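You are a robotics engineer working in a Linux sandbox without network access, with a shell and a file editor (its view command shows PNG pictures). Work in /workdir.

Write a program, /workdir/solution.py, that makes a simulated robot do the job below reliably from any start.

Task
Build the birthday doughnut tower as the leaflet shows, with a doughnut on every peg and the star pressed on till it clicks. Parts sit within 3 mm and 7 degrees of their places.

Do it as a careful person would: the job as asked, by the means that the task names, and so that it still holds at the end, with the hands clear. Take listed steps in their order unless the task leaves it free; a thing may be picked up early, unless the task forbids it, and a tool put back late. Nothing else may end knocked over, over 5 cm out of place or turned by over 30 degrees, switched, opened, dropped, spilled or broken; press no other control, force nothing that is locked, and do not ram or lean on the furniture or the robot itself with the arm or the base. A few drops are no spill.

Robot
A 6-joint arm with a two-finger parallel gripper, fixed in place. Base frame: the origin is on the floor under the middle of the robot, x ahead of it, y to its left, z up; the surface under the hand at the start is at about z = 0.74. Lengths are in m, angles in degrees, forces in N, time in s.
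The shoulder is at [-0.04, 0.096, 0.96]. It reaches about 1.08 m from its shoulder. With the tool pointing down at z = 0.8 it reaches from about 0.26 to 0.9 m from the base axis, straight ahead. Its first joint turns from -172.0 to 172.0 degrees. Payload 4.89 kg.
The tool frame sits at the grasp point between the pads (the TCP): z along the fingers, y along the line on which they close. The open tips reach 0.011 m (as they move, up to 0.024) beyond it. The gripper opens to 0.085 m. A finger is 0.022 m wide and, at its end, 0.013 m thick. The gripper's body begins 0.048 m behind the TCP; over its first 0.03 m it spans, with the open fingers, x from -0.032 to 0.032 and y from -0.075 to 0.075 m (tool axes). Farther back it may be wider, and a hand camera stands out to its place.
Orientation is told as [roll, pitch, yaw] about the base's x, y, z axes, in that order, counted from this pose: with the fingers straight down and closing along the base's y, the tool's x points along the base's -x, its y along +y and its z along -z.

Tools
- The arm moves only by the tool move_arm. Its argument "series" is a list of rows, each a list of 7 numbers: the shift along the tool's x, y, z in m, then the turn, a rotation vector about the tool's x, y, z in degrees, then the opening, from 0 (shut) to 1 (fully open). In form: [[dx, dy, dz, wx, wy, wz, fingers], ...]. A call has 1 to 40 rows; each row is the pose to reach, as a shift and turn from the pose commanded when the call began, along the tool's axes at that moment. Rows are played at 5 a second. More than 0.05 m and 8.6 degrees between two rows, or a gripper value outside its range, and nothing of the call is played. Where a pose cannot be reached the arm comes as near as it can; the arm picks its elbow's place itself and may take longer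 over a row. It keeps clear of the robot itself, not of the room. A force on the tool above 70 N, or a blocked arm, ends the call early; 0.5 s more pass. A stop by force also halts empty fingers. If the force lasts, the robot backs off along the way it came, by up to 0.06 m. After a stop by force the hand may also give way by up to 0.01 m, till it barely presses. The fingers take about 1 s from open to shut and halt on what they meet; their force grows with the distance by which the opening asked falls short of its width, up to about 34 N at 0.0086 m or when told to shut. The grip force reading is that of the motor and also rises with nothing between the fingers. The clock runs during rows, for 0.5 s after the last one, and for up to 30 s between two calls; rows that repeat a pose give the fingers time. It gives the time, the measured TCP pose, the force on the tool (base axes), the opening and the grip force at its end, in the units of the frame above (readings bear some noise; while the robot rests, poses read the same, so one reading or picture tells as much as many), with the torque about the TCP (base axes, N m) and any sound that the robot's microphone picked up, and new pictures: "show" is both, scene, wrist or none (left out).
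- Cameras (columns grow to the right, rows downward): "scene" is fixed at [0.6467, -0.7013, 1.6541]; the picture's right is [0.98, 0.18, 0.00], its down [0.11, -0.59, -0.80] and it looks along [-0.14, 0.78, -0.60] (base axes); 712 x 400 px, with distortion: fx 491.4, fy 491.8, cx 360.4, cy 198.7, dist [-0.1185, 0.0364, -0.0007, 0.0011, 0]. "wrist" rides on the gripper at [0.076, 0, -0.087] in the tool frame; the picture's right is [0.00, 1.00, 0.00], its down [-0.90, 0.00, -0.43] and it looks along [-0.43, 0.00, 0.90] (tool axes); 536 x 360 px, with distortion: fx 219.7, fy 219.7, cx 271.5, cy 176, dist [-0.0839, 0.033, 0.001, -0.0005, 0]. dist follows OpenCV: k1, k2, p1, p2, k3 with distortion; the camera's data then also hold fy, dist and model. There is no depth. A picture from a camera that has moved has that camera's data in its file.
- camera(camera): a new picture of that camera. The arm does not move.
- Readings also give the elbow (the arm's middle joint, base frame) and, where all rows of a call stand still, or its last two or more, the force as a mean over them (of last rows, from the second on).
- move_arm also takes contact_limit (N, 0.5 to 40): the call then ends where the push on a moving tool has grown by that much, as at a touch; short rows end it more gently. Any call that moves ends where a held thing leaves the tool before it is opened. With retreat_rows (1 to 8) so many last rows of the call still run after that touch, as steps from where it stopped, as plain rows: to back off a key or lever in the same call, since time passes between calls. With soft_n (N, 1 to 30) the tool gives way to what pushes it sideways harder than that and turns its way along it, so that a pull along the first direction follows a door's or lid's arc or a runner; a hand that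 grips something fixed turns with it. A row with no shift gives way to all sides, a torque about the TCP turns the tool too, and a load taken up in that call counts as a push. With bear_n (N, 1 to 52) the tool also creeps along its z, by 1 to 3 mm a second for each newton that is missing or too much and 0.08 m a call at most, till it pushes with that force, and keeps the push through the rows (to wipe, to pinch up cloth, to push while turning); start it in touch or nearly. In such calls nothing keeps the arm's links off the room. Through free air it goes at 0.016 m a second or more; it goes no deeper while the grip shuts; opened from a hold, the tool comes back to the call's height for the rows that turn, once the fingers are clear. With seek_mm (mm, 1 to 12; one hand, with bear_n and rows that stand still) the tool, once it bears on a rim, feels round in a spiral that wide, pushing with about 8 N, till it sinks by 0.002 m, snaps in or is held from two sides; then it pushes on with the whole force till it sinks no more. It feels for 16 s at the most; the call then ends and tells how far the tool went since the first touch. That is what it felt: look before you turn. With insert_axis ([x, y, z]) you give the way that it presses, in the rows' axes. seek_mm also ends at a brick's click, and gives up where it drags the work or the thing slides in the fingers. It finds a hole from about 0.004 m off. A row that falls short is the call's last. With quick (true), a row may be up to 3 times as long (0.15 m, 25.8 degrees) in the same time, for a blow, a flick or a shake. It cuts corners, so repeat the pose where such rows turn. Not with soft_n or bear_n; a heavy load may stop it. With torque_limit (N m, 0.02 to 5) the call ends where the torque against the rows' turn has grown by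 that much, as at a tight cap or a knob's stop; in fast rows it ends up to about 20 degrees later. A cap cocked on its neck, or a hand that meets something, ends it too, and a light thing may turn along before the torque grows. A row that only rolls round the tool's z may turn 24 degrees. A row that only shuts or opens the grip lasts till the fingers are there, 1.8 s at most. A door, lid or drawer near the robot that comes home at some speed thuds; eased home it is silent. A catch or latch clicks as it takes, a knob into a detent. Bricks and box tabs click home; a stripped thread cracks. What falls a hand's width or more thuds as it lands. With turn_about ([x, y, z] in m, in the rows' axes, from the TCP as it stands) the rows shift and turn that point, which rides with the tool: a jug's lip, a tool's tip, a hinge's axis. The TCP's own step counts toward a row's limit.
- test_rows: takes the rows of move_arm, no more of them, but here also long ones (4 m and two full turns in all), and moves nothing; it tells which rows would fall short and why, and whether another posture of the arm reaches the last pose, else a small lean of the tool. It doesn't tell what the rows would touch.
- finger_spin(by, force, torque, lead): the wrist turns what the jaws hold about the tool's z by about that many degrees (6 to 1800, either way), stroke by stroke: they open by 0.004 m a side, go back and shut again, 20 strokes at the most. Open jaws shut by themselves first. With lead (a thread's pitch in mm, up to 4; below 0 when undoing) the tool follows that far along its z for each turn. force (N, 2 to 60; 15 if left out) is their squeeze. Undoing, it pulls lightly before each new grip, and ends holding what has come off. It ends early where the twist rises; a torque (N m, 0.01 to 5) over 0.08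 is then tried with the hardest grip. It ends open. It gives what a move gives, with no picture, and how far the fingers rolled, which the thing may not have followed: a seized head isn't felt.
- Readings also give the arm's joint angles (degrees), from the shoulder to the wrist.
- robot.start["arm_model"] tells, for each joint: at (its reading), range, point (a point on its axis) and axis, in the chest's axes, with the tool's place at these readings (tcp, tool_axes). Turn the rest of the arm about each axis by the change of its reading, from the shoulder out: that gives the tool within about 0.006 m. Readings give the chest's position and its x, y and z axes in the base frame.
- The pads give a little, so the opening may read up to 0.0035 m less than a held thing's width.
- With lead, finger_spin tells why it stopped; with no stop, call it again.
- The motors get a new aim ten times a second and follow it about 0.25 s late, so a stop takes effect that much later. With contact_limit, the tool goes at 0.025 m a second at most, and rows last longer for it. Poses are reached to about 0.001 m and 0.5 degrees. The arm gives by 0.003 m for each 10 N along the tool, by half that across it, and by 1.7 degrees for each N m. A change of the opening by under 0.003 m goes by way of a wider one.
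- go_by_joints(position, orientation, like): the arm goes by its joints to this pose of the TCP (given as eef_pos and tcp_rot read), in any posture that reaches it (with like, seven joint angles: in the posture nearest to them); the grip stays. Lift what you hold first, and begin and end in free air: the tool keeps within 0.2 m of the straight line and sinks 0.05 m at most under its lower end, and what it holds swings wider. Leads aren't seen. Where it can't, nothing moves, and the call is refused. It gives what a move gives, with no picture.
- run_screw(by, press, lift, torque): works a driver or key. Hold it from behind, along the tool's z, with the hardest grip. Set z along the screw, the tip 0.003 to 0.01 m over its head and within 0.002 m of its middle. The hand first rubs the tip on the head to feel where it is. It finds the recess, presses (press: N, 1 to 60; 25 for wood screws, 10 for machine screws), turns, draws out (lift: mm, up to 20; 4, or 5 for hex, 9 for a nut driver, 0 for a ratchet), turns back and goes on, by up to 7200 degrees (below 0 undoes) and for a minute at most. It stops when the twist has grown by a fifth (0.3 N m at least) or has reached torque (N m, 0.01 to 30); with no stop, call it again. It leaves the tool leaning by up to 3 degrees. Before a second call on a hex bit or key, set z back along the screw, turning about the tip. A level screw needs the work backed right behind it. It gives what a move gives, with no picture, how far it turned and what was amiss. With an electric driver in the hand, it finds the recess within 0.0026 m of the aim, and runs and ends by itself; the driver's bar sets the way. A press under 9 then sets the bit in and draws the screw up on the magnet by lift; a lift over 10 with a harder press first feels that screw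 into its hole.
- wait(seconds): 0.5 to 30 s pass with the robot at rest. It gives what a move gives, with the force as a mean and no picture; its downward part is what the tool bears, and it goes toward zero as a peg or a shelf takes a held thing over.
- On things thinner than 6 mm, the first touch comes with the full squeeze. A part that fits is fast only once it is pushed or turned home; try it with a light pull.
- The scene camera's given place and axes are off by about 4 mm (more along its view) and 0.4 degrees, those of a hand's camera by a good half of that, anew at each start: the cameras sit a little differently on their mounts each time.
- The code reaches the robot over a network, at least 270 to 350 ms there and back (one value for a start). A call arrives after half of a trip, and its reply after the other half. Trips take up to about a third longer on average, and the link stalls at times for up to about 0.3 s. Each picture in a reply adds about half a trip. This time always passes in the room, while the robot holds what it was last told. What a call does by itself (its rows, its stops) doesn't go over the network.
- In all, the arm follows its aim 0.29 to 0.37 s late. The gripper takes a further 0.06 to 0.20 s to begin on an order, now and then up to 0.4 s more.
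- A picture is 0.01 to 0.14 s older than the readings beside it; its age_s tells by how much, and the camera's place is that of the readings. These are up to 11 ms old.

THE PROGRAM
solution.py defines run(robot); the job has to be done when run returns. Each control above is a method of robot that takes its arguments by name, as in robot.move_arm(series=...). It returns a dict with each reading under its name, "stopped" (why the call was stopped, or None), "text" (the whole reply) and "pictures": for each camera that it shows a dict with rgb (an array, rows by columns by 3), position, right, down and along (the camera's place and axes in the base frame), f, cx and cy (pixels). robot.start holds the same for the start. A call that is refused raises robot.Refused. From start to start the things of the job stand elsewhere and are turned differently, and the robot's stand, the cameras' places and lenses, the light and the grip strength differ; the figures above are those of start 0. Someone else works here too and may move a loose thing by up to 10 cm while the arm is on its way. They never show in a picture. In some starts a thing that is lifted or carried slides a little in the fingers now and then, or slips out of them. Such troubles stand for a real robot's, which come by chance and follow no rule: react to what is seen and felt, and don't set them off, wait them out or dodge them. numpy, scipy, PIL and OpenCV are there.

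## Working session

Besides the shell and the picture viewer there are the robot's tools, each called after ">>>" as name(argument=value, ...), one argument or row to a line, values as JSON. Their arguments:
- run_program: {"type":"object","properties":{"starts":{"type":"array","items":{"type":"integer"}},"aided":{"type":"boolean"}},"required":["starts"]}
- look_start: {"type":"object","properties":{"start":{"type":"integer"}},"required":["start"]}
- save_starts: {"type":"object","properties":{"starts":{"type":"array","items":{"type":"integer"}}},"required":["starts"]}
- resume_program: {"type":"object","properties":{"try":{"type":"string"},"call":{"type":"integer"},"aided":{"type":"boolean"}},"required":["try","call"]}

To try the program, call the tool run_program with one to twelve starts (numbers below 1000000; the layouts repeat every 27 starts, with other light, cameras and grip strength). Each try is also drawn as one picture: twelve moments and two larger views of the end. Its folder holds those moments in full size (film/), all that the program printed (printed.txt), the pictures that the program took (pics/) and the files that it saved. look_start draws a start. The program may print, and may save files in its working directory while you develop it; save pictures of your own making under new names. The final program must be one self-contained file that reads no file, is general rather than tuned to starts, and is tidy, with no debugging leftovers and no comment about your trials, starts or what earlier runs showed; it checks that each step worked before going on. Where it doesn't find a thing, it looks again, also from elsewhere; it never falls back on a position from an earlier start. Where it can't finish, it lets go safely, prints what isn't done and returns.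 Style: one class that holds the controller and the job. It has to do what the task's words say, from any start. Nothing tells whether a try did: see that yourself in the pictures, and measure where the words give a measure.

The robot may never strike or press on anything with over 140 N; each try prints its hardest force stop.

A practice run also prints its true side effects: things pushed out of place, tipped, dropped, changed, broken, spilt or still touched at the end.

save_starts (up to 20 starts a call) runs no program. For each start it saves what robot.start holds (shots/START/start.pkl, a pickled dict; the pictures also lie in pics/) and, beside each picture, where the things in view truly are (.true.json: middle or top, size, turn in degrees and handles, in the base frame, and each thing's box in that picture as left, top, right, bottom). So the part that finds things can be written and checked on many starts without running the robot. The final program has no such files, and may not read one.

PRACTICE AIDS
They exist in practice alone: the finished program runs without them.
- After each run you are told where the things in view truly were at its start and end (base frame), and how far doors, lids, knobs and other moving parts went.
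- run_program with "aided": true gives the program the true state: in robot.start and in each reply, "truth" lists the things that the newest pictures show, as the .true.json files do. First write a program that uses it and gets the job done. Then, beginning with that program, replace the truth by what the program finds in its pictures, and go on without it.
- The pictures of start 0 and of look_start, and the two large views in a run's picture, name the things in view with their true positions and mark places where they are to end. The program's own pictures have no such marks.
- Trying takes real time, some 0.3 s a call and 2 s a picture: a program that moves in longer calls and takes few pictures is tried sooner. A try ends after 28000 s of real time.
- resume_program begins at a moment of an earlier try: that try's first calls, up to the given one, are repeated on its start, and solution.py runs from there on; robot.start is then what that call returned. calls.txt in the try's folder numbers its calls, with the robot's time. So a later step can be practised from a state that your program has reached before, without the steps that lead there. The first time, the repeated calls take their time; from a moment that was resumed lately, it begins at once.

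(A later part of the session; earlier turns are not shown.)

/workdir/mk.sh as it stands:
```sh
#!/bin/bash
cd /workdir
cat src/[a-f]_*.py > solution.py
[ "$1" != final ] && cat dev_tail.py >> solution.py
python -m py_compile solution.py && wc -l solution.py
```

```bash
cd /workdir && cat src/e_plan.py
```

```text
# ---------------------------------------------------------------- the arm and its paths

SHOULDER = np.array([0.06, 0, 0.96])
UPPER_ARM, FOREARM, SIDE_STEP, WRIST_STEP, HAND_LENGTH = 0.425, 0.392, 0.134, 0.1, 0.242
LONGEST_SPAN = 0.808
CEILING = 1.14
# The ways to vary a path, plainest first: its rise, its bulge away from the robot, and the tool's straightening.
DETOURS = sorted(product(np.arange(0, 0.34, 0.02), (0, 0.07, -0.07, 0.14, -0.14, -0.21), (0, 0.9)),
                 key=lambda way: way[0] + abs(way[1]) / 2.5 + way[2] / 15)


def posture(poses):
    """For each tool pose: the angle of the arm's last joint, balls that cover the arm, and its slack.

    The slack falls from 1 to 0 as the arm nears one of its limits, or its elbow the pole behind it.
    """
    across, along = poses[:, :3, 0], poses[:, :3, 2]
    wrist = poses[:, :3, 3] - HAND_LENGTH * along - SHOULDER
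    radius = np.hypot(wrist[:, 0], wrist[:, 1])
    bearing = np.arctan2(wrist[:, 1], wrist[:, 0]) - np.arcsin(np.minimum(SIDE_STEP / radius, 1))
    side = np.c_[-np.sin(bearing), np.cos(bearing), 0 * bearing]
    spread = np.linalg.norm(np.cross(along, side), axis=1) + 1e-9
    step = np.cross(along, side) / spread[:, None]
    end = wrist - WRIST_STEP * step - SIDE_STEP * side
    span = np.linalg.norm(end, axis=1, keepdims=True)
    share = (UPPER_ARM ** 2 - FOREARM ** 2 + span ** 2) / (2 * span)
    elbow = (end * share + np.cross(end, side) * np.sqrt(np.maximum(UPPER_ARM ** 2 - share ** 2, 0))) / span
    roll = np.degrees(np.arctan2((np.cross(across, step) * along).sum(1), -(across * step).sum(1)))
    centres = SHOULDER + np.stack([wrist, end + SIDE_STEP * side, end + SIDE_STEP * side / 2,
                                   *[end + (elbow - end) * k / 5 for k in range(6)],
                                   *[elbow * k / 5 + SIDE_STEP * side for k in (3, 4, 5)]], 1)
    bend = np.degrees(np.arctan2((np.cross(end - elbow, step) * side).sum(1), ((end - elbow) * step).sum(1)))
    off_pole = np.cross(elbow, side)[:, 2] + 0.105 - 0.17 * np.maximum(bearing - 1.3, 0)
    slack = np.min([(LONGEST_SPAN - span[:, 0]) / 0.04, (span[:, 0] - 0.24) / 0.05, (radius - 0.29) / 0.05, off_pole / 0.03,
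                    (166 - abs(roll)) / 25, (150 - abs(wrap(bend + 13))) / 25, (spread - 0.45) / 0.2], 0).clip(max=1)
    return Record(roll=roll, slack=slack, balls=np.concatenate([centres, np.full((*centres.shape[:2], 1), 0.07)], -1))


def bearing_of(point):
    return np.degrees(np.arctan2(point[1] - SHOULDER[1], point[0] - SHOULDER[0]))


def raised(pose, rise):
    """The pose lifted, and moved in or out as far as the arm's limits ask."""
    aside = np.array(sorted(range(-120, 121, 5), key=abs)) * MM
    poses = np.repeat(pose[None], len(aside), 0)
    poses[:, :3, 3] += aside[:, None] * heading(bearing_of(pose[:3, 3])) + UP * np.clip(CEILING - pose[2, 3], 0, rise)
    return poses[np.argmax(posture(poses).slack > 0)]


def backed_off(tools, distance, slant=0.0):
    """Tool poses moved as nearly upwards as they can go between the open jaws, or slanting back along the fingers."""
    way = (UP - tools[..., 2:3, 1] * tools[..., :3, 1]) * (1 - slant) - tools[..., :3, 2] * slant
    tools = tools.copy()
    tools[..., :3, 3] += distance * way / np.linalg.norm(way, axis=-1, keepdims=True)
    return tools


def clearance(poses, balls, solids):
    """At each pose, the least gap that the arm and the balls on its tool keep from the solids and the table's rims."""
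    body = np.concatenate([carried(poses, balls), posture(poses).balls], 1)
    return np.minimum(gaps(body, solids).min(1), (body[..., 2] - body[..., 3]).min(1) - TABLE_Z - 0.012)


def find_route(start, goal, balls, solids, margin, table=None):
    """The lowest free way up, across and down, as tool poses, or None. Given a table, it keeps off its front edge."""
    ends = np.array([start, goal])
    tight, least_slack = min(clearance(ends, balls, solids).min(), 4 * MM) - 2 * MM, min(posture(ends).slack.min(), 0)
    outward = heading(bearing_of(ends[:, :3, 3].mean(0)))
    twist = wrap(bearing_of(goal[:3, 3]) - bearing_of(start[:3, 3])) - np.diff(posture(ends).roll)[0]
    for rise, bulge, straighten in DETOURS:
        over_start, over_goal = raised(start, rise), raised(goal, rise)
        legs = [glide(start, over_start), glide(over_start, over_goal, 0.03, 6.5, twist, bulge * outward, straighten),
                glide(over_goal, goal)]
        route = np.concatenate([legs[0], [over_start], legs[1], [over_goal], legs[2]])
        arm, inside = posture(route), np.ones(1) if table is None else (np.linalg.inv(table) @ route)[:, 0, 3]
        if (arm.slack.min() > least_slack - 0.03 and abs(np.diff(arm.roll)).max() < 45
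                and inside.min() > min(inside[0], inside[-1], 0.1) - 0.02):
            gap = clearance(route, balls, solids)
            if gap.min() > tight and gap[len(legs[0]):-len(legs[2])].min() > margin:
                return route
    return None


def find_vantages(point, distance, count, balls, solids):
    """Free tool poses whose camera looks at the point from well apart directions, in the order of the wrist's turn."""
    sight = turn(0, -CAMERA_LEAN, 0)[:3, 2]
    choices = np.array(list(product((1, 1.25, 1.55, 1.9), (-15, 0, 15, 30, 45), range(0, 360, 20))))
    poses = np.array([shift(point) @ aim(yaw, tilt) @ shift(-CAMERA_AT - far * distance * sight)
                      for far, tilt, yaw in choices])
    arm, sights = posture(poses), poses[:, :3, :3] @ sight
    lines = point - sights[:, None] * np.arange(0.04, distance, 0.02)[:, None]
    hidden = gaps(np.concatenate([lines, np.full((*lines.shape[:2], 1), 0.01)], -1), solids).min(1) < 0
    cost = 2 * choices[:, 0] + abs(choices[:, 1] - 5) / 45 + abs(arm.roll) / 250 + 1.5 * hidden
    cost[(arm.slack < 0.2) | (clearance(poses, balls, solids) < 0.025)] = np.inf
    chosen = []
    while len(chosen) < count and np.isfinite(cost.min()):
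        chosen.append(cost.argmin())
        cost = cost + 3 * ramp(-np.linalg.norm(sights - sights[chosen[-1]], axis=1), -0.8, 0)
    return poses[sorted(chosen, key=lambda index: arm.roll[index])]


def crowding(gap, enough):
    """The cost of coming closer than enough."""
    return np.where(gap > 1 * MM, 4 * ramp(-gap, -enough, 0) ** 2, np.inf)


def rate_holds(tools, part, width, manners, solids, ground, limit):
    """For each tool pose that holds the part: the cost of coming and going there, and the number of the best manner.

    A manner is the opening beyond the part's width, the slant of the way, and its cost; ground gives the height
    of the low things. Costs above the limit may be given as endless.
    """
    arm, shut = posture(tools), hand_balls(round(width / MM))
    floor = np.clip(corners_of(part)[:, 2].min(), TABLE_Z, TABLE_Z + 0.012)
    lowest = (tools[:, 2, :3] @ shut[:, :3].T - shut[:, 3]).min(1) + tools[:, 2, 3]
    plain = crowding(lowest - floor, 4.5 * MM) + 2 * (1 + tools[:, 2, 2]) + abs(arm.roll) / 400
    plain[(arm.slack <= 0) | (tools[:, 2, 2] > 0.05) | (abs(tools[:, 2, 1]) > 0.75)] = np.inf
    costs, own = np.full((len(manners), len(tools)), np.inf), solids_of([part])
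    enough = np.array([2.5] * len(own) + [5 if piece.paint == 'plate' else 10 for piece in solids] + [1]) * MM
    for row, (extra, slant, cost) in enumerate(manners):
        usable = plain + cost + 1.5 * (1 - arm.slack) ** 2 < np.minimum(costs.min(0), limit)
        if usable.any() and width + extra <= FULL_OPENING:
            stops = ((0, 0), (0.015, 0), (0.04, slant), (STAND_OFF, slant))
            way = np.concatenate([backed_off(tools[usable], *stop) for stop in stops])
            hand, arms = carried(way, hand_balls(round((width + extra) / MM))), posture(way)
            gap = gaps(np.concatenate([hand, arms.balls], 1), own + solids, 0.01).reshape(4, usable.sum(), -1).min(0)
            slack, low = arms.slack.reshape(4, -1).min(0), hand[:usable.sum()]
            strain = np.where((slack > 0) & (np.ptp(arms.roll.reshape(4, -1), axis=0) < 45), 1.5 * (1 - slack) ** 2, np.inf)
            overlap = ramp((ground(low[..., :3]) - low[..., 2] + low[..., 3]).max(1), -3 * MM, 2 * MM)
            costs[row, usable] = plain[usable] + cost + strain + crowding(gap, enough).max(1) + 1.5 * overlap
    return costs.min(0), costs.argmin(0)
```

```bash
cd /workdir && cat src/f_job.py; cat dev_tail.py
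```

```text
# ---------------------------------------------------------------- the job

# The leaflet's steps in their order: the part that gives the frame, and the places in that frame (mm).
STEPS = {
    'long pillar': ('base', [UP * 16]),
    'chocolate': ('base', [peg + UP * 16 for peg in BASE_PEGS]),
    'middle plate': ('base', [UP * 68]),
    'pink': ('middle plate', [peg + UP * 6 for peg in MIDDLE_PEGS]),
    'short pillar': ('base', [UP * 90]),
    'top plate': ('base', [UP * 120]),
    'white': ('base', [UP * 138, UP * 161]),
    'star': ('base', [UP * 188]),
}
# How far (mm) each part goes down over its peg.
ENTRY = {'long pillar': 14, 'chocolate': 20, 'middle plate': 35, 'pink': 20, 'short pillar': 13, 'top plate': 13,
         'white': 61, 'star': 11}
# The tilt at which a part lies on the table, or from which a doughnut topples onto its underside.
LYING = {'long pillar': 90, 'short pillar': 90, 'top plate': 116, 'star': 96, **dict.fromkeys(DOUGHNUTS, 72)}
# Where fits of two parts cover the same pixels, the larger part is the likelier one.
HEAD_START = {'middle plate': 0.3, 'top plate': 0.2, 'long pillar': 0.15}
# How far the tool may have to turn a part over its place to find the fit.
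SWEEP = {'top plate': 105}
# Manners of coming to a part and of leaving it: (opening beyond its width, slant of the way, cost).
PICKING = ((16 * MM, 0, 0), (11 * MM, 0, 0.3), (7 * MM, 0, 0.9), (11 * MM, 0.8, 1.2), (7 * MM, 0.8, 1.8))
RELEASING = ((9 * MM, 0, 0), (6 * MM, 0, 0.4), (42 * MM, 0, 1.5))
# Rounds of stations over the table: (radius, bearings, tilt).
SURVEYS = ([(0.52, (5, 30, 55, 80), 0), (0.58, (80, 55, 30, 5), 22)],
           [(0.42, (-15, 17, 42, 67, 95), -8), (0.62, (70, 45, 18, -10), 10)])
PASS_SCORE = 0.4
# Points on the tool by which two of its poses are told apart.
TELLTALES = np.array([[0, 0, 0], [0.06, 0, 0], [0, 0, -0.1]])


class TowerBuilder:
    """Finds the parts and builds the tower step by step.

    A step that goes wrong raises RuntimeError; the builder then looks again and makes a new plan.
    """

    def __init__(self, robot):
        self.robot = robot
        self.held, self.clicked = None, False
        self.read(robot.start)
        self.command, self.opening = self.tool, FULL_OPENING
        self.gain, self.mount = np.ones(3, np.float32), np.eye(4)
        self.things, self.room, self.tried = [], [], []
        self.table = self.chart = self.relief = self.trouble_at = None
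        self.surveys = 0

    # ------------------------------------------------------------ moving

    def read(self, reply):
        attitude = Rotation.from_euler('xyz', reply['tcp_rot'], degrees=True).as_rotvec(degrees=True)
        self.tool, self.width = shift(reply['eef_pos']) @ turn(attitude) @ FINGERS_DOWN, reply['width']
        self.clicked |= 'snap' in str(reply.get('heard'))

    def play(self, poses, opening=None, **options):
        """Runs the tool through the poses, and gives the last reply. Only a touch that was asked for may end it."""
        self.opening = self.opening if opening is None else opening
        while True:
            steps = np.linalg.inv(self.command) @ np.array(poses[:40])
            turns = Rotation.from_matrix(steps[:, :3, :3]).as_rotvec(degrees=True)
            count = max(np.cumprod(np.linalg.norm(turns, axis=1) < 150).sum(), 1)
            rows = np.c_[steps[:, :3, 3], turns, np.full(len(steps), self.opening / FULL_OPENING)][:count]
            reply = self.robot.move_arm(series=rows.tolist(), **options)
            self.read(reply)
            stopped = reply['stopped'] or next((key for key in reply if 'out of reach' in key), '')
            self.command, poses = self.tool if stopped else poses[count - 1], poses[count:]
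            if self.held and ('left the tool' in stopped or self.width < self.held.width - 3.5 * MM):
                kind, self.held, self.trouble_at = self.held.kind, None, self.tool[:3, 3]
                raise RuntimeError(f'the {kind} slipped out of the fingers')
            if stopped and 'as was asked' not in stopped:
                raise RuntimeError(f'the arm was stopped: {stopped}')
            if stopped or not len(poses):
                return reply

    def slide(self, goal, step=0.01, touch=None):
        """Goes straight to the goal. With a touch (N) it stops there, and tells whether it did."""
        start, options = self.command, {'contact_limit': touch} if touch else {}
        if not self.play([*glide(start, goal, step, 4), goal], **options)['stopped']:
            return False
        way = goal[:3, 3] - start[:3, 3]
        self.command = shift(way * ((self.tool - goal)[:3, 3] @ way) / max(way @ way, 1e-9)) @ goal
        return True

    def rise(self, height, step=0.015):
        self.slide(shift(0, 0, height) @ self.command, step)

    def balls(self, opening=None):
        """Balls that cover the hand and what it holds, in the tool's frame."""
        if self.held:
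            load = carried(self.held.pose[None], part_balls(self.held))[0]
            return np.vstack([hand_balls(round(self.width / MM)), load])
        return hand_balls(round((opening or self.opening) / MM))

    def obstacles(self, but=None):
        return self.room + solids_of(self.others(but))

    def travel(self, goal, opening=None):
        routes = (find_route(self.command, goal, self.balls(opening), self.obstacles(), margin, self.held and self.table)
                  for margin in (0.016, 0.007))
        route = next((route for route in routes if route is not None), None)
        if route is None:
            raise RuntimeError('no free path was found')
        self.play(route, opening)

    # ------------------------------------------------------------ seeing

    def look(self):
        """Comes to rest and gives a view from the wrist."""
        shot = self.play([self.command] * 2, show='wrist')['pictures']['wrist']
        drift = np.linalg.inv(self.command) @ self.tool
        self.command = self.command @ shift(0.2 * drift[:3, 3]) @ turn(0.2 * rotvec_of(drift))
        return make_view(shot, self.gain, self.mount, self.tool, self.width)

    def look_at(self, point, count=3, distance=0.2):
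        opening, views = None if self.held else FULL_OPENING, []
        vantages = find_vantages(point, distance, count, self.balls(opening), self.obstacles())
        if len(vantages) < 2:
            raise RuntimeError('no place to look from was found')
        rolls = posture(np.array([self.command, vantages[0], vantages[-1]])).roll
        for vantage in vantages[::1 if abs(rolls[1] - rolls[0]) < abs(rolls[2] - rolls[0]) else -1]:
            self.travel(vantage, opening)
            views.append(self.look())
        return views

    def survey(self):
        """Views of the whole table; each survey uses other stations than the last."""
        views, self.surveys = [], self.surveys + 1
        for radius, bearings, tilt in SURVEYS[(self.surveys - 1) % len(SURVEYS)]:
            for bearing in bearings:
                station = shift(SHOULDER + radius * heading(bearing) + 0.12 * UP) @ aim(bearing, tilt)
                station = raised(station, 0)
                if clearance(station[None], self.balls(), self.obstacles())[0] > 0.02:
                    self.travel(station, FULL_OPENING)
                    views.append(self.look())
        return views

    def learn_room(self):
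        """Surveys the table, calibrates the camera on the base, and finds the parts and what must be kept clear of."""
        self.slide(raised(self.command, 1.08 - self.command[2, 3]), 0.02)
        self.things, views = [], self.survey()
        gain = white_balance(views)
        self.gain = self.gain * gain
        for view in views:
            view.rgb *= gain
        self.chart = make_chart(SHOULDER + 0.55 * heading(50), 0.72, 2 * MM)
        self.room = find_leaflet(views)
        base = find_base(views, self.chart)
        if base is None:
            views += self.survey()
            base = find_base(views, self.chart)
        if base is None:
            raise RuntimeError('the base was not found')
        self.things = [base]
        close = self.look_at(middle_of(base), 4, 0.25)
        base, self.mount = calibrate(base, close + best_views(views, middle_of(base)))
        views += close
        for view in views:
            view.pose = view.given @ self.mount
        picture = blend(self.chart, TABLE_Z + 6 * MM, views, lambda view: view.rgb, 8)
        edges = straight_edges(self.chart, picture.mean(2))
        self.table, self.relief = find_table(edges, SHOULDER), find_relief(self.chart, picture, edges)
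        self.things = [square_up(base, close, self.table)]
        self.room = find_leaflet(views) + find_clutter(self.chart, picture)
        self.take_stock(views, self.chart.centre, self.chart.reach)
        leftmost = max(apply(np.linalg.inv(self.table), corners_of(thing))[:, 1].max() for thing in self.things)
        self.room += walls(self.table, find_wall(self.chart, picture.mean(2), self.table, leftmost))
        return True

    def ground(self, points):
        return TABLE_Z + read_chart(self.chart, self.relief, points)

    def others(self, but=None):
        return [thing for thing in self.things if thing is not but]

    def loose(self, kind=None):
        return [thing for thing in self.things[1:] if thing.place is None and kind in (None, thing.kind)]

    def lacking(self, kind):
        return len(STEPS[kind][1]) - sum(thing.kind == kind for thing in self.things)

    def take_stock(self, views, centre, reach, highest=0.012):
        """Checks the loose parts within reach of the centre, and searches there for those that are lacking."""
        candidates = []
        for thing in self.loose():
            near = best_views(views, middle_of(thing))
            if near and np.linalg.norm((middle_of(thing) - centre)[:2]) < reach:
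                self.things = self.others(thing)
                candidates.append(settle(thing, near, self.things))
                if thing.kind not in DOUGHNUTS or candidates[-1].score < 0.6:
                    candidates.append(search(thing.kind, middle_of(thing), near, self.things))
                self.things.append(thing)
                thing.doubted = True
        self.things = [thing for thing in self.things if not thing.doubted]
        self.accept([candidate for candidate in candidates if candidate.score > 0.6], views)
        chart = make_chart(centre, reach, 3 * MM)
        marked = lru_cache(maxsize=None)(lambda mark: seeds(mark, views, chart, highest))
        for kinds, tumbled in ((('middle plate', *DOUGHNUTS), False), (STEPS, True)):
            for kind in filter(self.lacking, kinds):
                for mark in MARKS[kind][:None if tumbled else 1]:
                    free = [seed for seed in marked(mark) if self.is_vacant(kind, seed) and best_views(views, seed)]
                    candidates += [search(kind, seed, best_views(views, seed), self.things, tumbled)
                                   for seed in free[:self.lacking(kind) + 3]]
            self.accept([one for one in candidates if one.kind in kinds and one.score > (PASS_SCORE if tumbled else 0.55)],
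                        views)

    def is_vacant(self, kind, point):
        """Whether the point is on the table and not taken by anything that could be mistaken for such a part."""
        solids = [piece for piece in self.obstacles() if piece.paint in (None, *LOOKALIKES[kind])]
        return gap_at(point, solids) > 3 * MM and apply(np.linalg.inv(self.table), point[None])[0, 0] > -0.01

    def accept(self, candidates, views):
        for thing in sorted(candidates, key=lambda one: -one.score - HEAD_START.get(one.kind, 0)):
            if self.lacking(thing.kind) and self.is_vacant(thing.kind, middle_of(thing)):
                ranges = [np.linalg.norm(view.pose[:3, 3] - middle_of(thing)) for view in best_views(views, middle_of(thing))]
                thing.sure = sum(far < 0.3 for far in ranges) >= 2 and len(views) < 6
                self.things.append(thing)

    def inspect(self, thing):
        point = self.trouble_at = middle_of(thing)
        self.take_stock(self.look_at(point), point, 0.13, max(corners_of(thing)[:, 2].min() - TABLE_Z, 0.012))

    def hunt(self, kind):
        """Looks for a lacking part: first round where the trouble was, then over the whole table."""
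        if self.trouble_at is not None:
            point, self.trouble_at = np.r_[self.trouble_at[:2], TABLE_Z + 0.02], None
            self.take_stock(self.look_at(point, 3, 0.27), point, 0.22, self.highest_rest(point, 0.22))
        if not self.loose(kind):
            views = self.survey()
            self.take_stock(views, self.chart.centre, self.chart.reach)
        if not self.loose(kind):
            point = middle_of(self.things[0])
            self.take_stock(self.look_at(point, 4, 0.27), point, 0.2, self.highest_rest(point, 0))

    def highest_rest(self, point, reach):
        """How high over the table a part near the point may have come to rest."""
        if np.linalg.norm((point - middle_of(self.things[0]))[:2]) > reach + 0.12:
            return 0.012
        return corners_of(self.tower())[:, 2].max() - TABLE_Z

    # ------------------------------------------------------------ the tower

    def tower(self):
        """The base with all that is built on it, as one thing."""
        base = moved(self.things[0], self.things[0].pose)
        base.solids = [posed(piece, np.linalg.inv(base.pose))
                       for piece in solids_of([base, *[thing for thing in self.things if thing.place is not None]])]
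        return base

    def in_hand(self, view):
        return [moved(self.held, view.tool @ self.held.pose)] if self.held else []

    def check_tower(self, view):
        """Whether the view shows the tower where it was."""
        tower = self.tower()
        seen = fit(tower, [view], (5, 5, 0, 0, 0, 2), self.loose() + self.in_hand(view))
        return seen.score > PASS_SCORE and distance_between(seen.pose, tower.pose) < 2 * MM

    def locate_tower(self, views=None):
        views, tower = views or self.look_at(middle_of(self.things[0]), 3, 0.27), self.tower()
        for view in views:
            mask_out(view, [piece.points for piece in solids_of(self.in_hand(view))])
        seen = fit(tower, views, (5, 5, 0, 0, 0, 3), self.loose())
        if seen.score < 0.5:
            seen = max(seen, find_again(tower, views), key=lambda one: one.score)
        if seen.score < 0.35:
            raise RuntimeError('the tower was not found')
        if distance_between(seen.pose, tower.pose) > 1.2 * MM or abs(wrap(yaw_of(seen.pose) - yaw_of(tower.pose))) > 0.8:
            for thing in [self.things[0], *[thing for thing in self.things if thing.place is not None]]:
                thing.pose = seen.pose @ np.linalg.inv(tower.pose) @ thing.pose

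    def place_pose(self, kind, place):
        parent, places = STEPS[kind]
        return upright(next(thing for thing in self.things if thing.kind == parent).pose) @ shift(places[place] * MM)
< truncated lines 278-424 >
...0, 0, height) @ goal @ np.linalg.inv(self.held.pose), 5 * MM)

    def let_go(self, opening, pose):
        """Opens, backs off, and gives the part's record."""
        thing, self.held = moved(self.held, pose), None
        self.things.append(thing)
        self.play([self.command], opening)
        self.slide(backed_off(self.command, 0.02), 7 * MM)
        self.slide(backed_off(self.command, STAND_OFF - 0.02), 0.02)
        return thing

    def set_down(self, goals):
        """Puts the held part on the table."""
        put = self.carry(goals, 0.03)
        goal = goals[put.index] @ put.spin
        self.hold_over(goal, 0.015)
        self.lower(shift(0, 0, -8 * MM) @ goal, 3)
        self.let_go(put.opening, self.tool @ self.held.pose)

    def feel_for_square(self, goal):
        """Turns the top plate step by step till its hidden socket drops over the pillar, then centres it there."""
        missed = False
        for angle in range(0, SWEEP['top plate'], 5):
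            if self.lower(goal @ turn(0, 0, angle), 3) > 4 * MM:
                missed = True
                self.rise(3 * MM)
                self.hold_over(goal @ turn(0, 0, angle + 5), (self.command @ self.held.pose - goal)[2, 3])
            elif missed:
                self.hold_over(goal @ turn(0, 0, angle + 5), 1.5 * MM)
                return goal @ turn(0, 0, angle + 5)
            else:
                self.hold_over(goal @ turn(0, 0, angle), 0.018)
                self.hold_over(goal @ turn(0, 0, angle + 5), 0.018)
        return None

    def centre_on(self, goal):
        """Centres a doughnut that has touched down. The touch tells how far from the camera it really is."""
        held = self.tool @ self.held.pose
        sight = held[:3, 3] + UP * 0.015 - apply(self.tool, CAMERA_AT[None])[0]
        farther = sight / sight[2] * np.clip((goal - held)[2, 3], -2 * MM, 2 * MM)
        self.held.pose = np.linalg.inv(self.tool) @ shift(farther / 2) @ held
        for _ in range(3):
            miss = (goal - self.tool @ self.held.pose)[:3, 3]
            if np.hypot(*miss[:2]) < 0.7 * MM:
                break
            self.slide(shift(*miss[:2], 0.3 * MM) @ self.command)

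    def seat(self, goal):
        """Lets the held part down over its peg and presses it home; tells whether it got there."""
        kind = self.held.kind
        if kind == 'top plate':
            goal = self.feel_for_square(goal)
            if goal is None:
                return False
        self.clicked = False
        height = self.lower(goal, 3)
        if height > 4 * MM:
            height = self.lower(goal, 6)
        if kind in DOUGHNUTS:
            if height < 7 * MM:
                self.centre_on(goal)
            return height < 7 * MM
        if height < (ENTRY[kind] - 3) * MM:
            height = self.lower(goal, 15)
            if kind == 'star' and not self.clicked:
                self.lower(shift(0, 0, -4 * MM) @ goal, 28)
        return self.clicked if kind == 'star' else height < 4 * MM

    def install(self):
        """Puts the held part in its place on the tower."""
        kind, failures = self.held.kind, 0
        for _ in range(5):
            goals, places = self.goals(kind)
            height = (ENTRY[kind] + 10) * MM - (goals[0] - self.place_pose(kind, 0))[2, 3]
            put = self.carry(goals, height, SWEEP.get(kind, 0))
            if not self.check_tower(put.view):
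                before = self.things[0].pose
                self.locate_tower()
                if self.things[0].pose is not before:
                    continue
                put = self.carry(goals, height, SWEEP.get(kind, 0))
            goal = goals[put.index] @ put.spin
            self.hold_over(goal, height - 5 * MM)
            if self.seat(goal):
                thing = self.let_go(put.opening, goal)
                thing.place = places[put.index]
                if not self.confirm(thing, [self.look()], 4 * MM):
                    raise RuntimeError(f'the {kind} does not seem to sit in its place')
                return
            self.rise((goal - self.command @ self.held.pose)[2, 3] + height, 6 * MM)
            self.locate_tower()
            failures += 1
            if failures == 2:
                break
        raise RuntimeError(f'the {kind} would not go into its place')

    def shift_aside(self, things):
        """Moves one of the parts to a free patch, upright if that can be done; tells whether a way was found."""
        for upright_first, thing in product((True, False), things):
            if not thing.sure:
                self.inspect(thing)
                return True
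            rests = self.resting_places(thing, 0 if upright_first else LYING.get(thing.kind, 0))
            plan = self.plan(thing, rests)
            if plan:
                self.pick(thing, plan)
                self.set_down(rests)
                return True
        return False

    def advance(self, kind):
        """Does the next thing that brings a part of this kind closer to its place."""
        goals, places = self.goals(kind)
        room_needed = solids_of([make_thing(kind, goal) for goal in goals])
        in_the_way = [thing for thing in self.loose() if gap_between(thing, room_needed) < 3 * MM]
        if self.shift_aside([thing for thing in in_the_way if thing.kind != kind]):
            return
        loose = sorted([thing for thing in in_the_way if thing.kind == kind] or self.loose(kind),
                       key=lambda thing: np.linalg.norm(middle_of(thing) - SHOULDER))
        if not loose:
            return self.hunt(kind)
        for thing in loose:
            if not thing.sure:
                return self.inspect(thing)
            thing.place = next((place for place in places if self.sits_at(thing, place, 1.6 * MM)), None)
            if thing.place is not None:
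                return
            plan = self.plan(thing, goals, SWEEP.get(kind, 0))
            if plan:
                self.pick(thing, plan)
                return self.install()
        neighbours = [thing for thing in self.loose() if thing.kind != kind and gap_between(thing, solids_of(loose)) < 0.04]
        if not self.shift_aside(loose) and not self.shift_aside(neighbours):
            for thing in loose:
                thing.sure = False
            raise RuntimeError(f'no way to grasp the {kind} was found')

    def free_hand(self):
        """Leaves the hand empty and clear of everything. A part that it holds is put on a free patch of the table."""
        if self.held:
            self.lift_clear(0.02)
            part = moved(self.held, self.tool @ self.held.pose)
            rests = self.resting_places(part, 0)
            for goals in (rests, self.resting_places(part, LYING.get(part.kind, 0))):
                if self.held:
                    with suppress(RuntimeError):
                        self.set_down(goals)
            if self.held:
                spot = rests[0][:3, 3]
                self.travel(shift(spot + 0.09 * UP) @ aim(bearing_of(spot)))
                self.slide(shift(spot) @ aim(bearing_of(spot)), 4 * MM, touch=3)
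                self.let_go(self.width + 9 * MM, self.tool @ self.held.pose)
        elif clearance(self.command[None], self.balls(), self.obstacles())[0] < 0.01:
            self.slide(raised(self.command, 0.05), 0.015)

    def persist(self, action, tries, failure):
        """Repeats an action, through whatever setbacks, till it tells that it is done."""
        setbacks = []
        for _ in range(tries):
            try:
                self.free_hand()
                if action():
                    return
            except (RuntimeError, self.robot.Refused) as setback:
                print(f'Setback: {setback}.')
                setbacks.append(str(setback))
                if setbacks.count(str(setback)) > 5:
                    break
        raise RuntimeError(failure)

    def do_step(self, kind):
        """Does one step of the leaflet. The first checks of it are stricter than the later ones."""
        tolerances = chain((2 * MM, 2 * MM), repeat(2.6 * MM))

        def work():
            if self.goals(kind)[0]:
                self.advance(kind)
                return False
            return self.check_step(kind, next(tolerances))

        self.tried = []
        self.persist(work, 4 * len(STEPS[kind][1]) + 20, f'the step with the {kind} could not be finished')

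    def build(self):
        undone = list(STEPS)
        try:
            self.persist(self.learn_room, 3, 'the parts could not be made out')
            while undone:
                self.do_step(undone[0])
                undone.pop(0)
            print('The tower is built, and the star has clicked.')
        except (RuntimeError, self.robot.Refused) as setback:
            print(f'Stopped, as {setback}. Not done: {", ".join(undone)}.')
        with suppress(RuntimeError, self.robot.Refused):
            self.free_hand()
            self.slide(raised(self.command, 0.08), 0.02)


def run(robot):
    TowerBuilder(robot).build()


# ================================================================ DEV ONLY
import pickle, time, traceback
np.set_printoptions(precision=1, suppress=True, linewidth=200)
DEV = Record(n=0, log={}, snaps={}, out=None, truth=[], t0=time.process_time(), t=0, prints=0)
NAME = {'round tower base': 'base', 'star topper': 'star'}
def say(*a):
    print('%3d %5.0f %4.0f' % (DEV.n, DEV.t, time.process_time() - DEV.t0), *a, file=DEV.out, flush=True)
def err(f, axes=np.eye(3)):
    c = [t for t in DEV.truth if NAME.get(t['name'], t['name'].replace(' doughnut', '')) == f.kind]
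    if not c: return ''
    h = np.vstack([p.points for p in SOLIDS[f.kind]])[:, 2].max()
    ctr = f.pose[:3, 3] + f.pose[:3, 2] * h / 2
    t = min(c, key=lambda t: np.linalg.norm(ctr - t['centre']))
    if np.linalg.norm(ctr - t['centre']) > .04 and f.kind in DOUGHNUTS: return ''
    return 'ERR %s tilt %.0f/%s%s' % ((ctr - t['centre']) @ axes * 1000, tilt_of(f.pose), t['tilt'], '' if SYMMETRY[f.kind] < 90 else ' yaw %.1f' % wrap(yaw_of(f.pose) - t['yaw'], 90))
class Spy:
    def __init__(s, r): s.r = r; s.start = r.start; s.Refused = r.Refused; DEV.log[0] = s.strip(r.start)
    def strip(s, o):
        return {**o, 'pictures': {k: {a: b for a, b in v.items() if a != 'rgb'} for k, v in o.get('pictures', {}).items()}}
    def __getattr__(s, name):
        def call(**k):
            o = getattr(s.r, name)(**k); DEV.n += 1; DEV.log[DEV.n] = {**s.strip(o), 'args': k}; DEV.t = o.get('t', DEV.t)
            if o.get('pictures') and 'truth' in o: DEV.truth = o['truth']['things'] if isinstance(o['truth'], dict) else o['truth']
            if DEV.t > 2300 or DEV.prints > 8: raise KeyError('dev cap')
            if o.get('heard'): say('HEARD', o['heard'])
            if o['stopped'] and 'as was asked' not in o['stopped']: say('STOPPED', o['stopped'], o['wrist_force'])
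            return o
        return call
def hook(name, after=None, before=None):
    f = getattr(TowerBuilder, name)
    def g(self, *a, **k):
        b = before(self, *a, **k) if before else None
        r = f(self, *a, **k)
        if after: after(self, r, b, *a, **k)
        return r
    setattr(TowerBuilder, name, g)
def cp(t): return t and moved(t, t.pose)
def snap(s, r, b):
    r.n = DEV.n; DEV.snaps[DEV.n] = dict(things=[cp(t) for t in s.things], held=cp(s.held), command=s.command, width=s.width, opening=s.opening, tool=s.tool)
hook('look', snap)
def stock(s, r, b, views, centre, reach, *a):
    say('stock', [v.n for v in views], centre[:2] * 1000, 'lacking', {k: s.lacking(k) for k in STEPS if s.lacking(k)})
    for t in s.things:
        if not any(t is o for o in b) and (t.kind not in DOUGHNUTS or t.score < .68 or tilt_of(t.pose) > 1 or reach < .3): say('   ', t.kind, middle_of(t) * 1000, 'tilt %.0f score %.2f' % (tilt_of(t.pose), t.score), err(t))
hook('take_stock', stock, lambda s, *a, **k: list(s.things))
hook('learn_room', lambda s, r, b: say('room', len(s.room), 'mount', s.mount[:3, 3] * 1000, rotvec_of(s.mount), s.things[0].pose[:3, 3] * 1000, '%.1f' % yaw_of(s.things[0].pose), err(s.things[0])))
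def planned(s, r, b, thing, goals, *a):
    if not r: return say('plan', thing.kind, middle_of(thing) * 1000, 'NONE')
    say('plan', thing.kind, middle_of(thing) * 1000, 'cost %.1f+%.1f+%.1f' % (r.grasp.cost, r.pick.cost, r.put.cost), 'w %.0f/%.0f/%.0f' % (r.grasp.width * 1e3, r.pick.opening * 1e3, r.put.opening * 1e3), 'tilts %.0f %.0f' % (180 - tilt_of(r.pick.tool), 180 - tilt_of(r.put.tool)), 'tcp', r.grasp.pose[:3, 3] * 1000)
hook('plan', planned)
def gripped(s, r, b, view):
    d = s.held.pose @ np.linalg.inv(b); h = s.in_hand(view)[0]
    say('  grip w %.1f' % (s.width * 1e3), 'd', (middle_of(s.held) - middle_of(moved(s.held, b))) * 1000, rotvec_of(d), 'score %.2f' % DEV.score, err(h, view.tool[:3, :3]))
hook('check_grip', gripped, lambda s, v: s.held.pose)
_fit = fit
def fit(thing, views, *a, **k):
    r = _fit(thing, views, *a, **k); DEV.score = r.score; DEV.last = (thing, r); return r
hook('check_tower', lambda s, r, b, v: say('  tower', r, 'score %.2f' % DEV.score, (DEV.last[1].pose - DEV.last[0].pose)[:2, 3] * 1000))
hook('locate_tower', lambda s, r, b, *a: say('  LOCATE', 'score %.2f' % DEV.score, (DEV.last[1].pose - DEV.last[0].pose)[:2, 3] * 1000, (s.things[0].pose - b)[:2, 3] * 1000, err(s.things[0])), lambda s, *a: s.things[0].pose)
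hook('lower', lambda s, r, b, goal, touch: say('  lower %d N: %.1f' % (touch, r * 1000), (s.tool @ s.held.pose - goal)[:2, 3] * 1000, DEV.log[DEV.n]['wrist_force']))
def sat(s, r, b, thing, place, tol):
    e = np.linalg.inv(s.place_pose(thing.kind, place)) @ thing.pose
    if np.linalg.norm(e[:3, 3]) < .02: say('  sits', r, thing.kind, place, e[:3, 3] * 1000, 'tilt %.0f yaw %.1f score %.2f' % (tilt_of(e), wrap(yaw_of(e), 90), thing.score), err(thing))
hook('sits_at', sat)
hook('confirm', lambda s, r, b, thing, views, tol: r or say('  NOT CONFIRMED', thing.kind, 'score %.2f' % DEV.score))
def slid(s, goal, step=.01, touch=None):
    if touch == 4: say('  standoff score %.2f' % DEV.score, (middle_of(DEV.last[1]) - middle_of(DEV.last[0])) * 1000, err(DEV.last[1]))
hook('slide', None, slid)
_print = print
def print(*a, **k):
    DEV.prints += 'file' not in k
    if 'file' not in k: say('PRINT', *a, '(last fit %.2f %s)' % (DEV.score, (middle_of(DEV.last[1]) - middle_of(DEV.last[0])) * 1000))
    _print(*a, **k)
def run(robot):
    DEV.out = open('dev.txt', 'w'); b = TowerBuilder(Spy(robot))
    try: b.build()
    except Exception: say(traceback.format_exc()); _print(traceback.format_exc()[-600:])
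    say('END')
    pickle.dump(dict(log=DEV.log, snaps=DEV.snaps, state={k: v for k, v in vars(b).items() if k != 'robot'}), open('dev.pkl', 'wb'))
hook('centre_on', lambda s, r, b, goal: say('  centred after %d' % (DEV.n - b), (s.tool @ s.held.pose - goal)[:3, 3] * 1000), lambda s, g: DEV.n)
```

```bash
cd /workdir && sed -n 275,428p src/f_job.py; ./mk.sh
```

```text
    def place_pose(self, kind, place):
        parent, places = STEPS[kind]
        return upright(next(thing for thing in self.things if thing.kind == parent).pose) @ shift(places[place] * MM)

    def goals(self, kind):
        """The poses that are to be filled next in a step, and the numbers of their places."""
        offsets = STEPS[kind][1]
        empty = set(range(len(offsets))) - {thing.place for thing in self.things if thing.kind == kind}
        places = [place for place in sorted(empty) if offsets[place][2] == offsets[min(empty)][2]]
        return [self.place_pose(kind, place) for place in places], places

    def sits_at(self, thing, place, tolerance):
        error = np.linalg.inv(self.place_pose(thing.kind, place)) @ thing.pose
        twist = wrap(yaw_of(error), SYMMETRY[thing.kind]) if SYMMETRY[thing.kind] >= 90 else 0
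        return (np.hypot(*error[:2, 3]) < tolerance and abs(error[2, 3]) < tolerance + 1.5 * MM and tilt_of(error) < 6
                and abs(twist) < 5.5 and (self.clicked or thing.kind != 'star'))

    def confirm(self, thing, views, tolerance):
        """Measures a placed part; if it doesn't sit in its place, it counts as loose again."""
        seen = settle(thing, views, self.others(thing), 3)
        if seen.score < PASS_SCORE or not self.sits_at(seen, thing.place, tolerance):
            thing.place, thing.sure = None, False
        elif len(views) > 1 and thing.kind == 'middle plate':
            thing.pose = shift(thing.pose[:3, 3]) @ turn(0, 0, yaw_of(seen.pose))
        return thing.place is not None

    def check_step(self, kind, tolerance):
        """Looks at a finished step from three sides before the next one covers it."""
        tier = [thing for thing in self.things if thing.kind == kind]
        views = self.look_at(np.mean([middle_of(thing) for thing in tier], 0), 3, 0.24 if kind == 'chocolate' else 0.19)
        if not all(map(self.check_tower, views[:2])):
            self.locate_tower()
        return all([self.confirm(thing, best_views(views, middle_of(thing)), tolerance) for thing in tier])

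    # ------------------------------------------------------------ planning

    def best_hold(self, thing, poses, grasp, manners, solids, limit=np.inf, sweep=0):
        """The best way to hold the part at one of the poses, or None. The tool may have to turn by sweep there."""
        best = None
        for index, pose in enumerate(poses):
            tools = pose @ spins(thing.kind) @ grasp.pose
            costs, choices = rate_holds(tools, moved(thing, pose), grasp.width, manners, solids, self.ground, limit)
            costs = np.max([np.roll(costs, -k) for k in range(sweep // SYMMETRY[thing.kind] + 1)], 0)
            for tried in self.tried if manners is PICKING else ():
                costs += ramp(-np.linalg.norm(apply(tools, TELLTALES) - apply(tried, TELLTALES), axis=2).max(1), -0.05, 0)
            if costs.min() < limit:
                spin, limit = costs.argmin(), costs.min()
                extra, slant, _ = manners[choices[spin]]
                best = Record(cost=limit, tool=tools[spin], opening=grasp.width + extra, slant=slant, index=index,
                              spin=spins(thing.kind)[spin])
        return best

    def plan(self, thing, goals, sweep=0):
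        """The best grasp that serves both to pick the part and to put it at one of the goals, or None."""
        best, limit, solids = None, np.inf, self.obstacles(but=thing)
        for grasp in grasps(thing.kind):
            pick = self.best_hold(thing, [thing.pose], grasp, PICKING, solids, limit - grasp.cost)
            put = pick and self.best_hold(thing, goals, grasp, RELEASING, solids, limit - grasp.cost - pick.cost, sweep)
            if put:
                best, limit = Record(grasp=grasp, pick=pick, put=put), grasp.cost + pick.cost + put.cost - 0.05
            if grasp.cost > limit:
                break
        return best

    def resting_places(self, thing, tilt):
        """Poses on free, flat patches of the table; a tilted part points its top to one side of the robot."""
        size = np.linalg.norm(corners_of(thing) - middle_of(thing), axis=1).max()
        spots = apply(self.table, block(np.arange(0.05 + size, 0.45, 0.02), np.arange(-1, 1, 0.02), (0,)))
        heights = self.ground(spots[:, None] + [heading(a) * size * s for a in range(0, 360, 20) for s in (0.3, 0.65, 1)])
        space = gaps(np.c_[spots + 0.025 * UP, np.full(len(spots), size)][:, None], self.obstacles(but=thing)).min(1)
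        cost = (np.linalg.norm(spots - middle_of(thing), axis=1) / 2 - 6 * space + 30 * np.ptp(heights, axis=1)
                + abs(np.linalg.norm((spots - SHOULDER)[:, :2], axis=1) - 0.6))
        cost[space < 0.012], poses = np.inf, []
        while len(poses) < 6 and np.isfinite(cost.min()):
            spot, floor = spots[cost.argmin()], heights[cost.argmin()].max()
            cost[np.linalg.norm(spots - spot, axis=1) < 0.06] = np.inf
            for aside in (-90, 90) if thing.kind in DOUGHNUTS else (-35, 35):
                pose = (shift(spot) @ turn(0, 0, bearing_of(spot) - 90 + aside) @ turn(tilt, 0, 0)
                        @ shift(0, 0, -MIDDLE[thing.kind] * MM))
                poses.append(shift(0, 0, floor - corners_of(moved(thing, pose))[:, 2].min()) @ pose)
        return poses

    # ------------------------------------------------------------ handling

    def pick(self, thing, plan):
        """Takes the part, checking it just before and after."""
        tool, slant, grasp = plan.pick.tool, plan.pick.slant, plan.grasp
        self.tried.append(tool)
        self.travel(backed_off(tool, STAND_OFF, slant), plan.pick.opening)
        self.trouble_at, thing.sure = middle_of(thing), False
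        seen = fit(thing, [self.look()], (4, 4, 1, 1, 1, 3), self.others(thing))
        if seen.score < PASS_SCORE or np.linalg.norm(middle_of(seen) - middle_of(thing)) > 4 * MM:
            raise RuntimeError(f'the {thing.kind} is not where it was')
        tool = shift(middle_of(seen) - middle_of(thing)) @ tool
        self.slide(backed_off(tool, 0.06, slant))
        if (slant and self.slide(backed_off(tool, 0.01), 5 * MM, touch=4)) or self.slide(tool, 5 * MM, touch=4):
            if distance_between(self.tool, tool) > 3 * MM:
                self.slide(backed_off(tool, STAND_OFF, slant))
                raise RuntimeError(f'the fingers met something on the way to the {thing.kind}')
            self.rise(1.5 * MM)
        self.play([self.command], grasp.width - 6 * MM if thing.kind in DOUGHNUTS else 0)
        if not -3.5 * MM < self.width - grasp.width < 2.5 * MM:
            self.play([self.command], plan.pick.opening)
            self.slide(backed_off(tool, STAND_OFF, slant))
            raise RuntimeError(f'the fingers did not get the {thing.kind}')
        miss = (np.linalg.inv(self.tool) @ tool)[:3, 3] * [1, 0, 1]
        self.things, self.held = self.others(thing), moved(thing, shift(miss) @ np.linalg.inv(grasp.pose))
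        self.held.width, self.held.solids = self.width, SOLIDS[thing.kind]
        self.lift_clear(0.015 if slant else 0.025)
        if slant:
            self.slide(backed_off(tool, STAND_OFF, slant))
        self.check_grip(self.look())

    def lift_clear(self, height):
        """Lifts the held part by a height, and off its peg if it is on one."""
        on_peg = gap_between(moved(self.held, self.tool @ self.held.pose), solids_of([self.tower()])) < 0
        self.rise(height + on_peg * ENTRY[self.held.kind] * MM, 8 * MM)

    def check_grip(self, view):
        seen = find_in_hand(self.in_hand(view)[0], view)
        if seen.score > 0.3:
            self.held.pose = np.linalg.inv(view.tool) @ seen.pose

    def carry(self, goals, height, sweep=0):
        """Brings the held part over the best of the goals, and gives the way to put it there with a view from above."""
        for _ in range(4):
            before = self.held.pose
            put = self.best_hold(self.held, goals, Record(pose=np.linalg.inv(before), width=self.width),
                                 RELEASING, self.obstacles(), sweep=sweep)
            if put is None:
                break
            hover = shift(0, 0, height) @ put.tool
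            if distance_between(hover, self.command) < 0.012 and np.linalg.norm(rotvec_of(hover.T @ self.command)) < 15:
                self.slide(hover)
            else:
                self.travel(hover)
            put.view = self.look()
            self.check_grip(put.view)
            slip = np.linalg.inv(before) @ self.held.pose
            if np.linalg.norm(slip[:3, 3]) < 3 * MM and np.linalg.norm(rotvec_of(slip)) < 4:
                return put
        raise RuntimeError(f'the {self.held.kind} cannot be put down as it is held')

    def lower(self, goal, touch):
        """Lets the held part down at the goal till it touches, and tells how far above the goal it is."""
        self.slide(shift(0, 0, -4 * MM) @ goal @ np.linalg.inv(self.held.pose), 3 * MM, touch)
        return (self.tool @ self.held.pose - goal)[2, 3]

    def hold_over(self, goal, height):
        self.slide(shift(0, 0, height) @ goal @ np.linalg.inv(self.held.pose), 5 * MM)

    def let_go(self, opening, pose):
        """Opens, backs off, and gives the part's record."""
        thing, self.held = moved(self.held, pose), None
1649 solution.py
```

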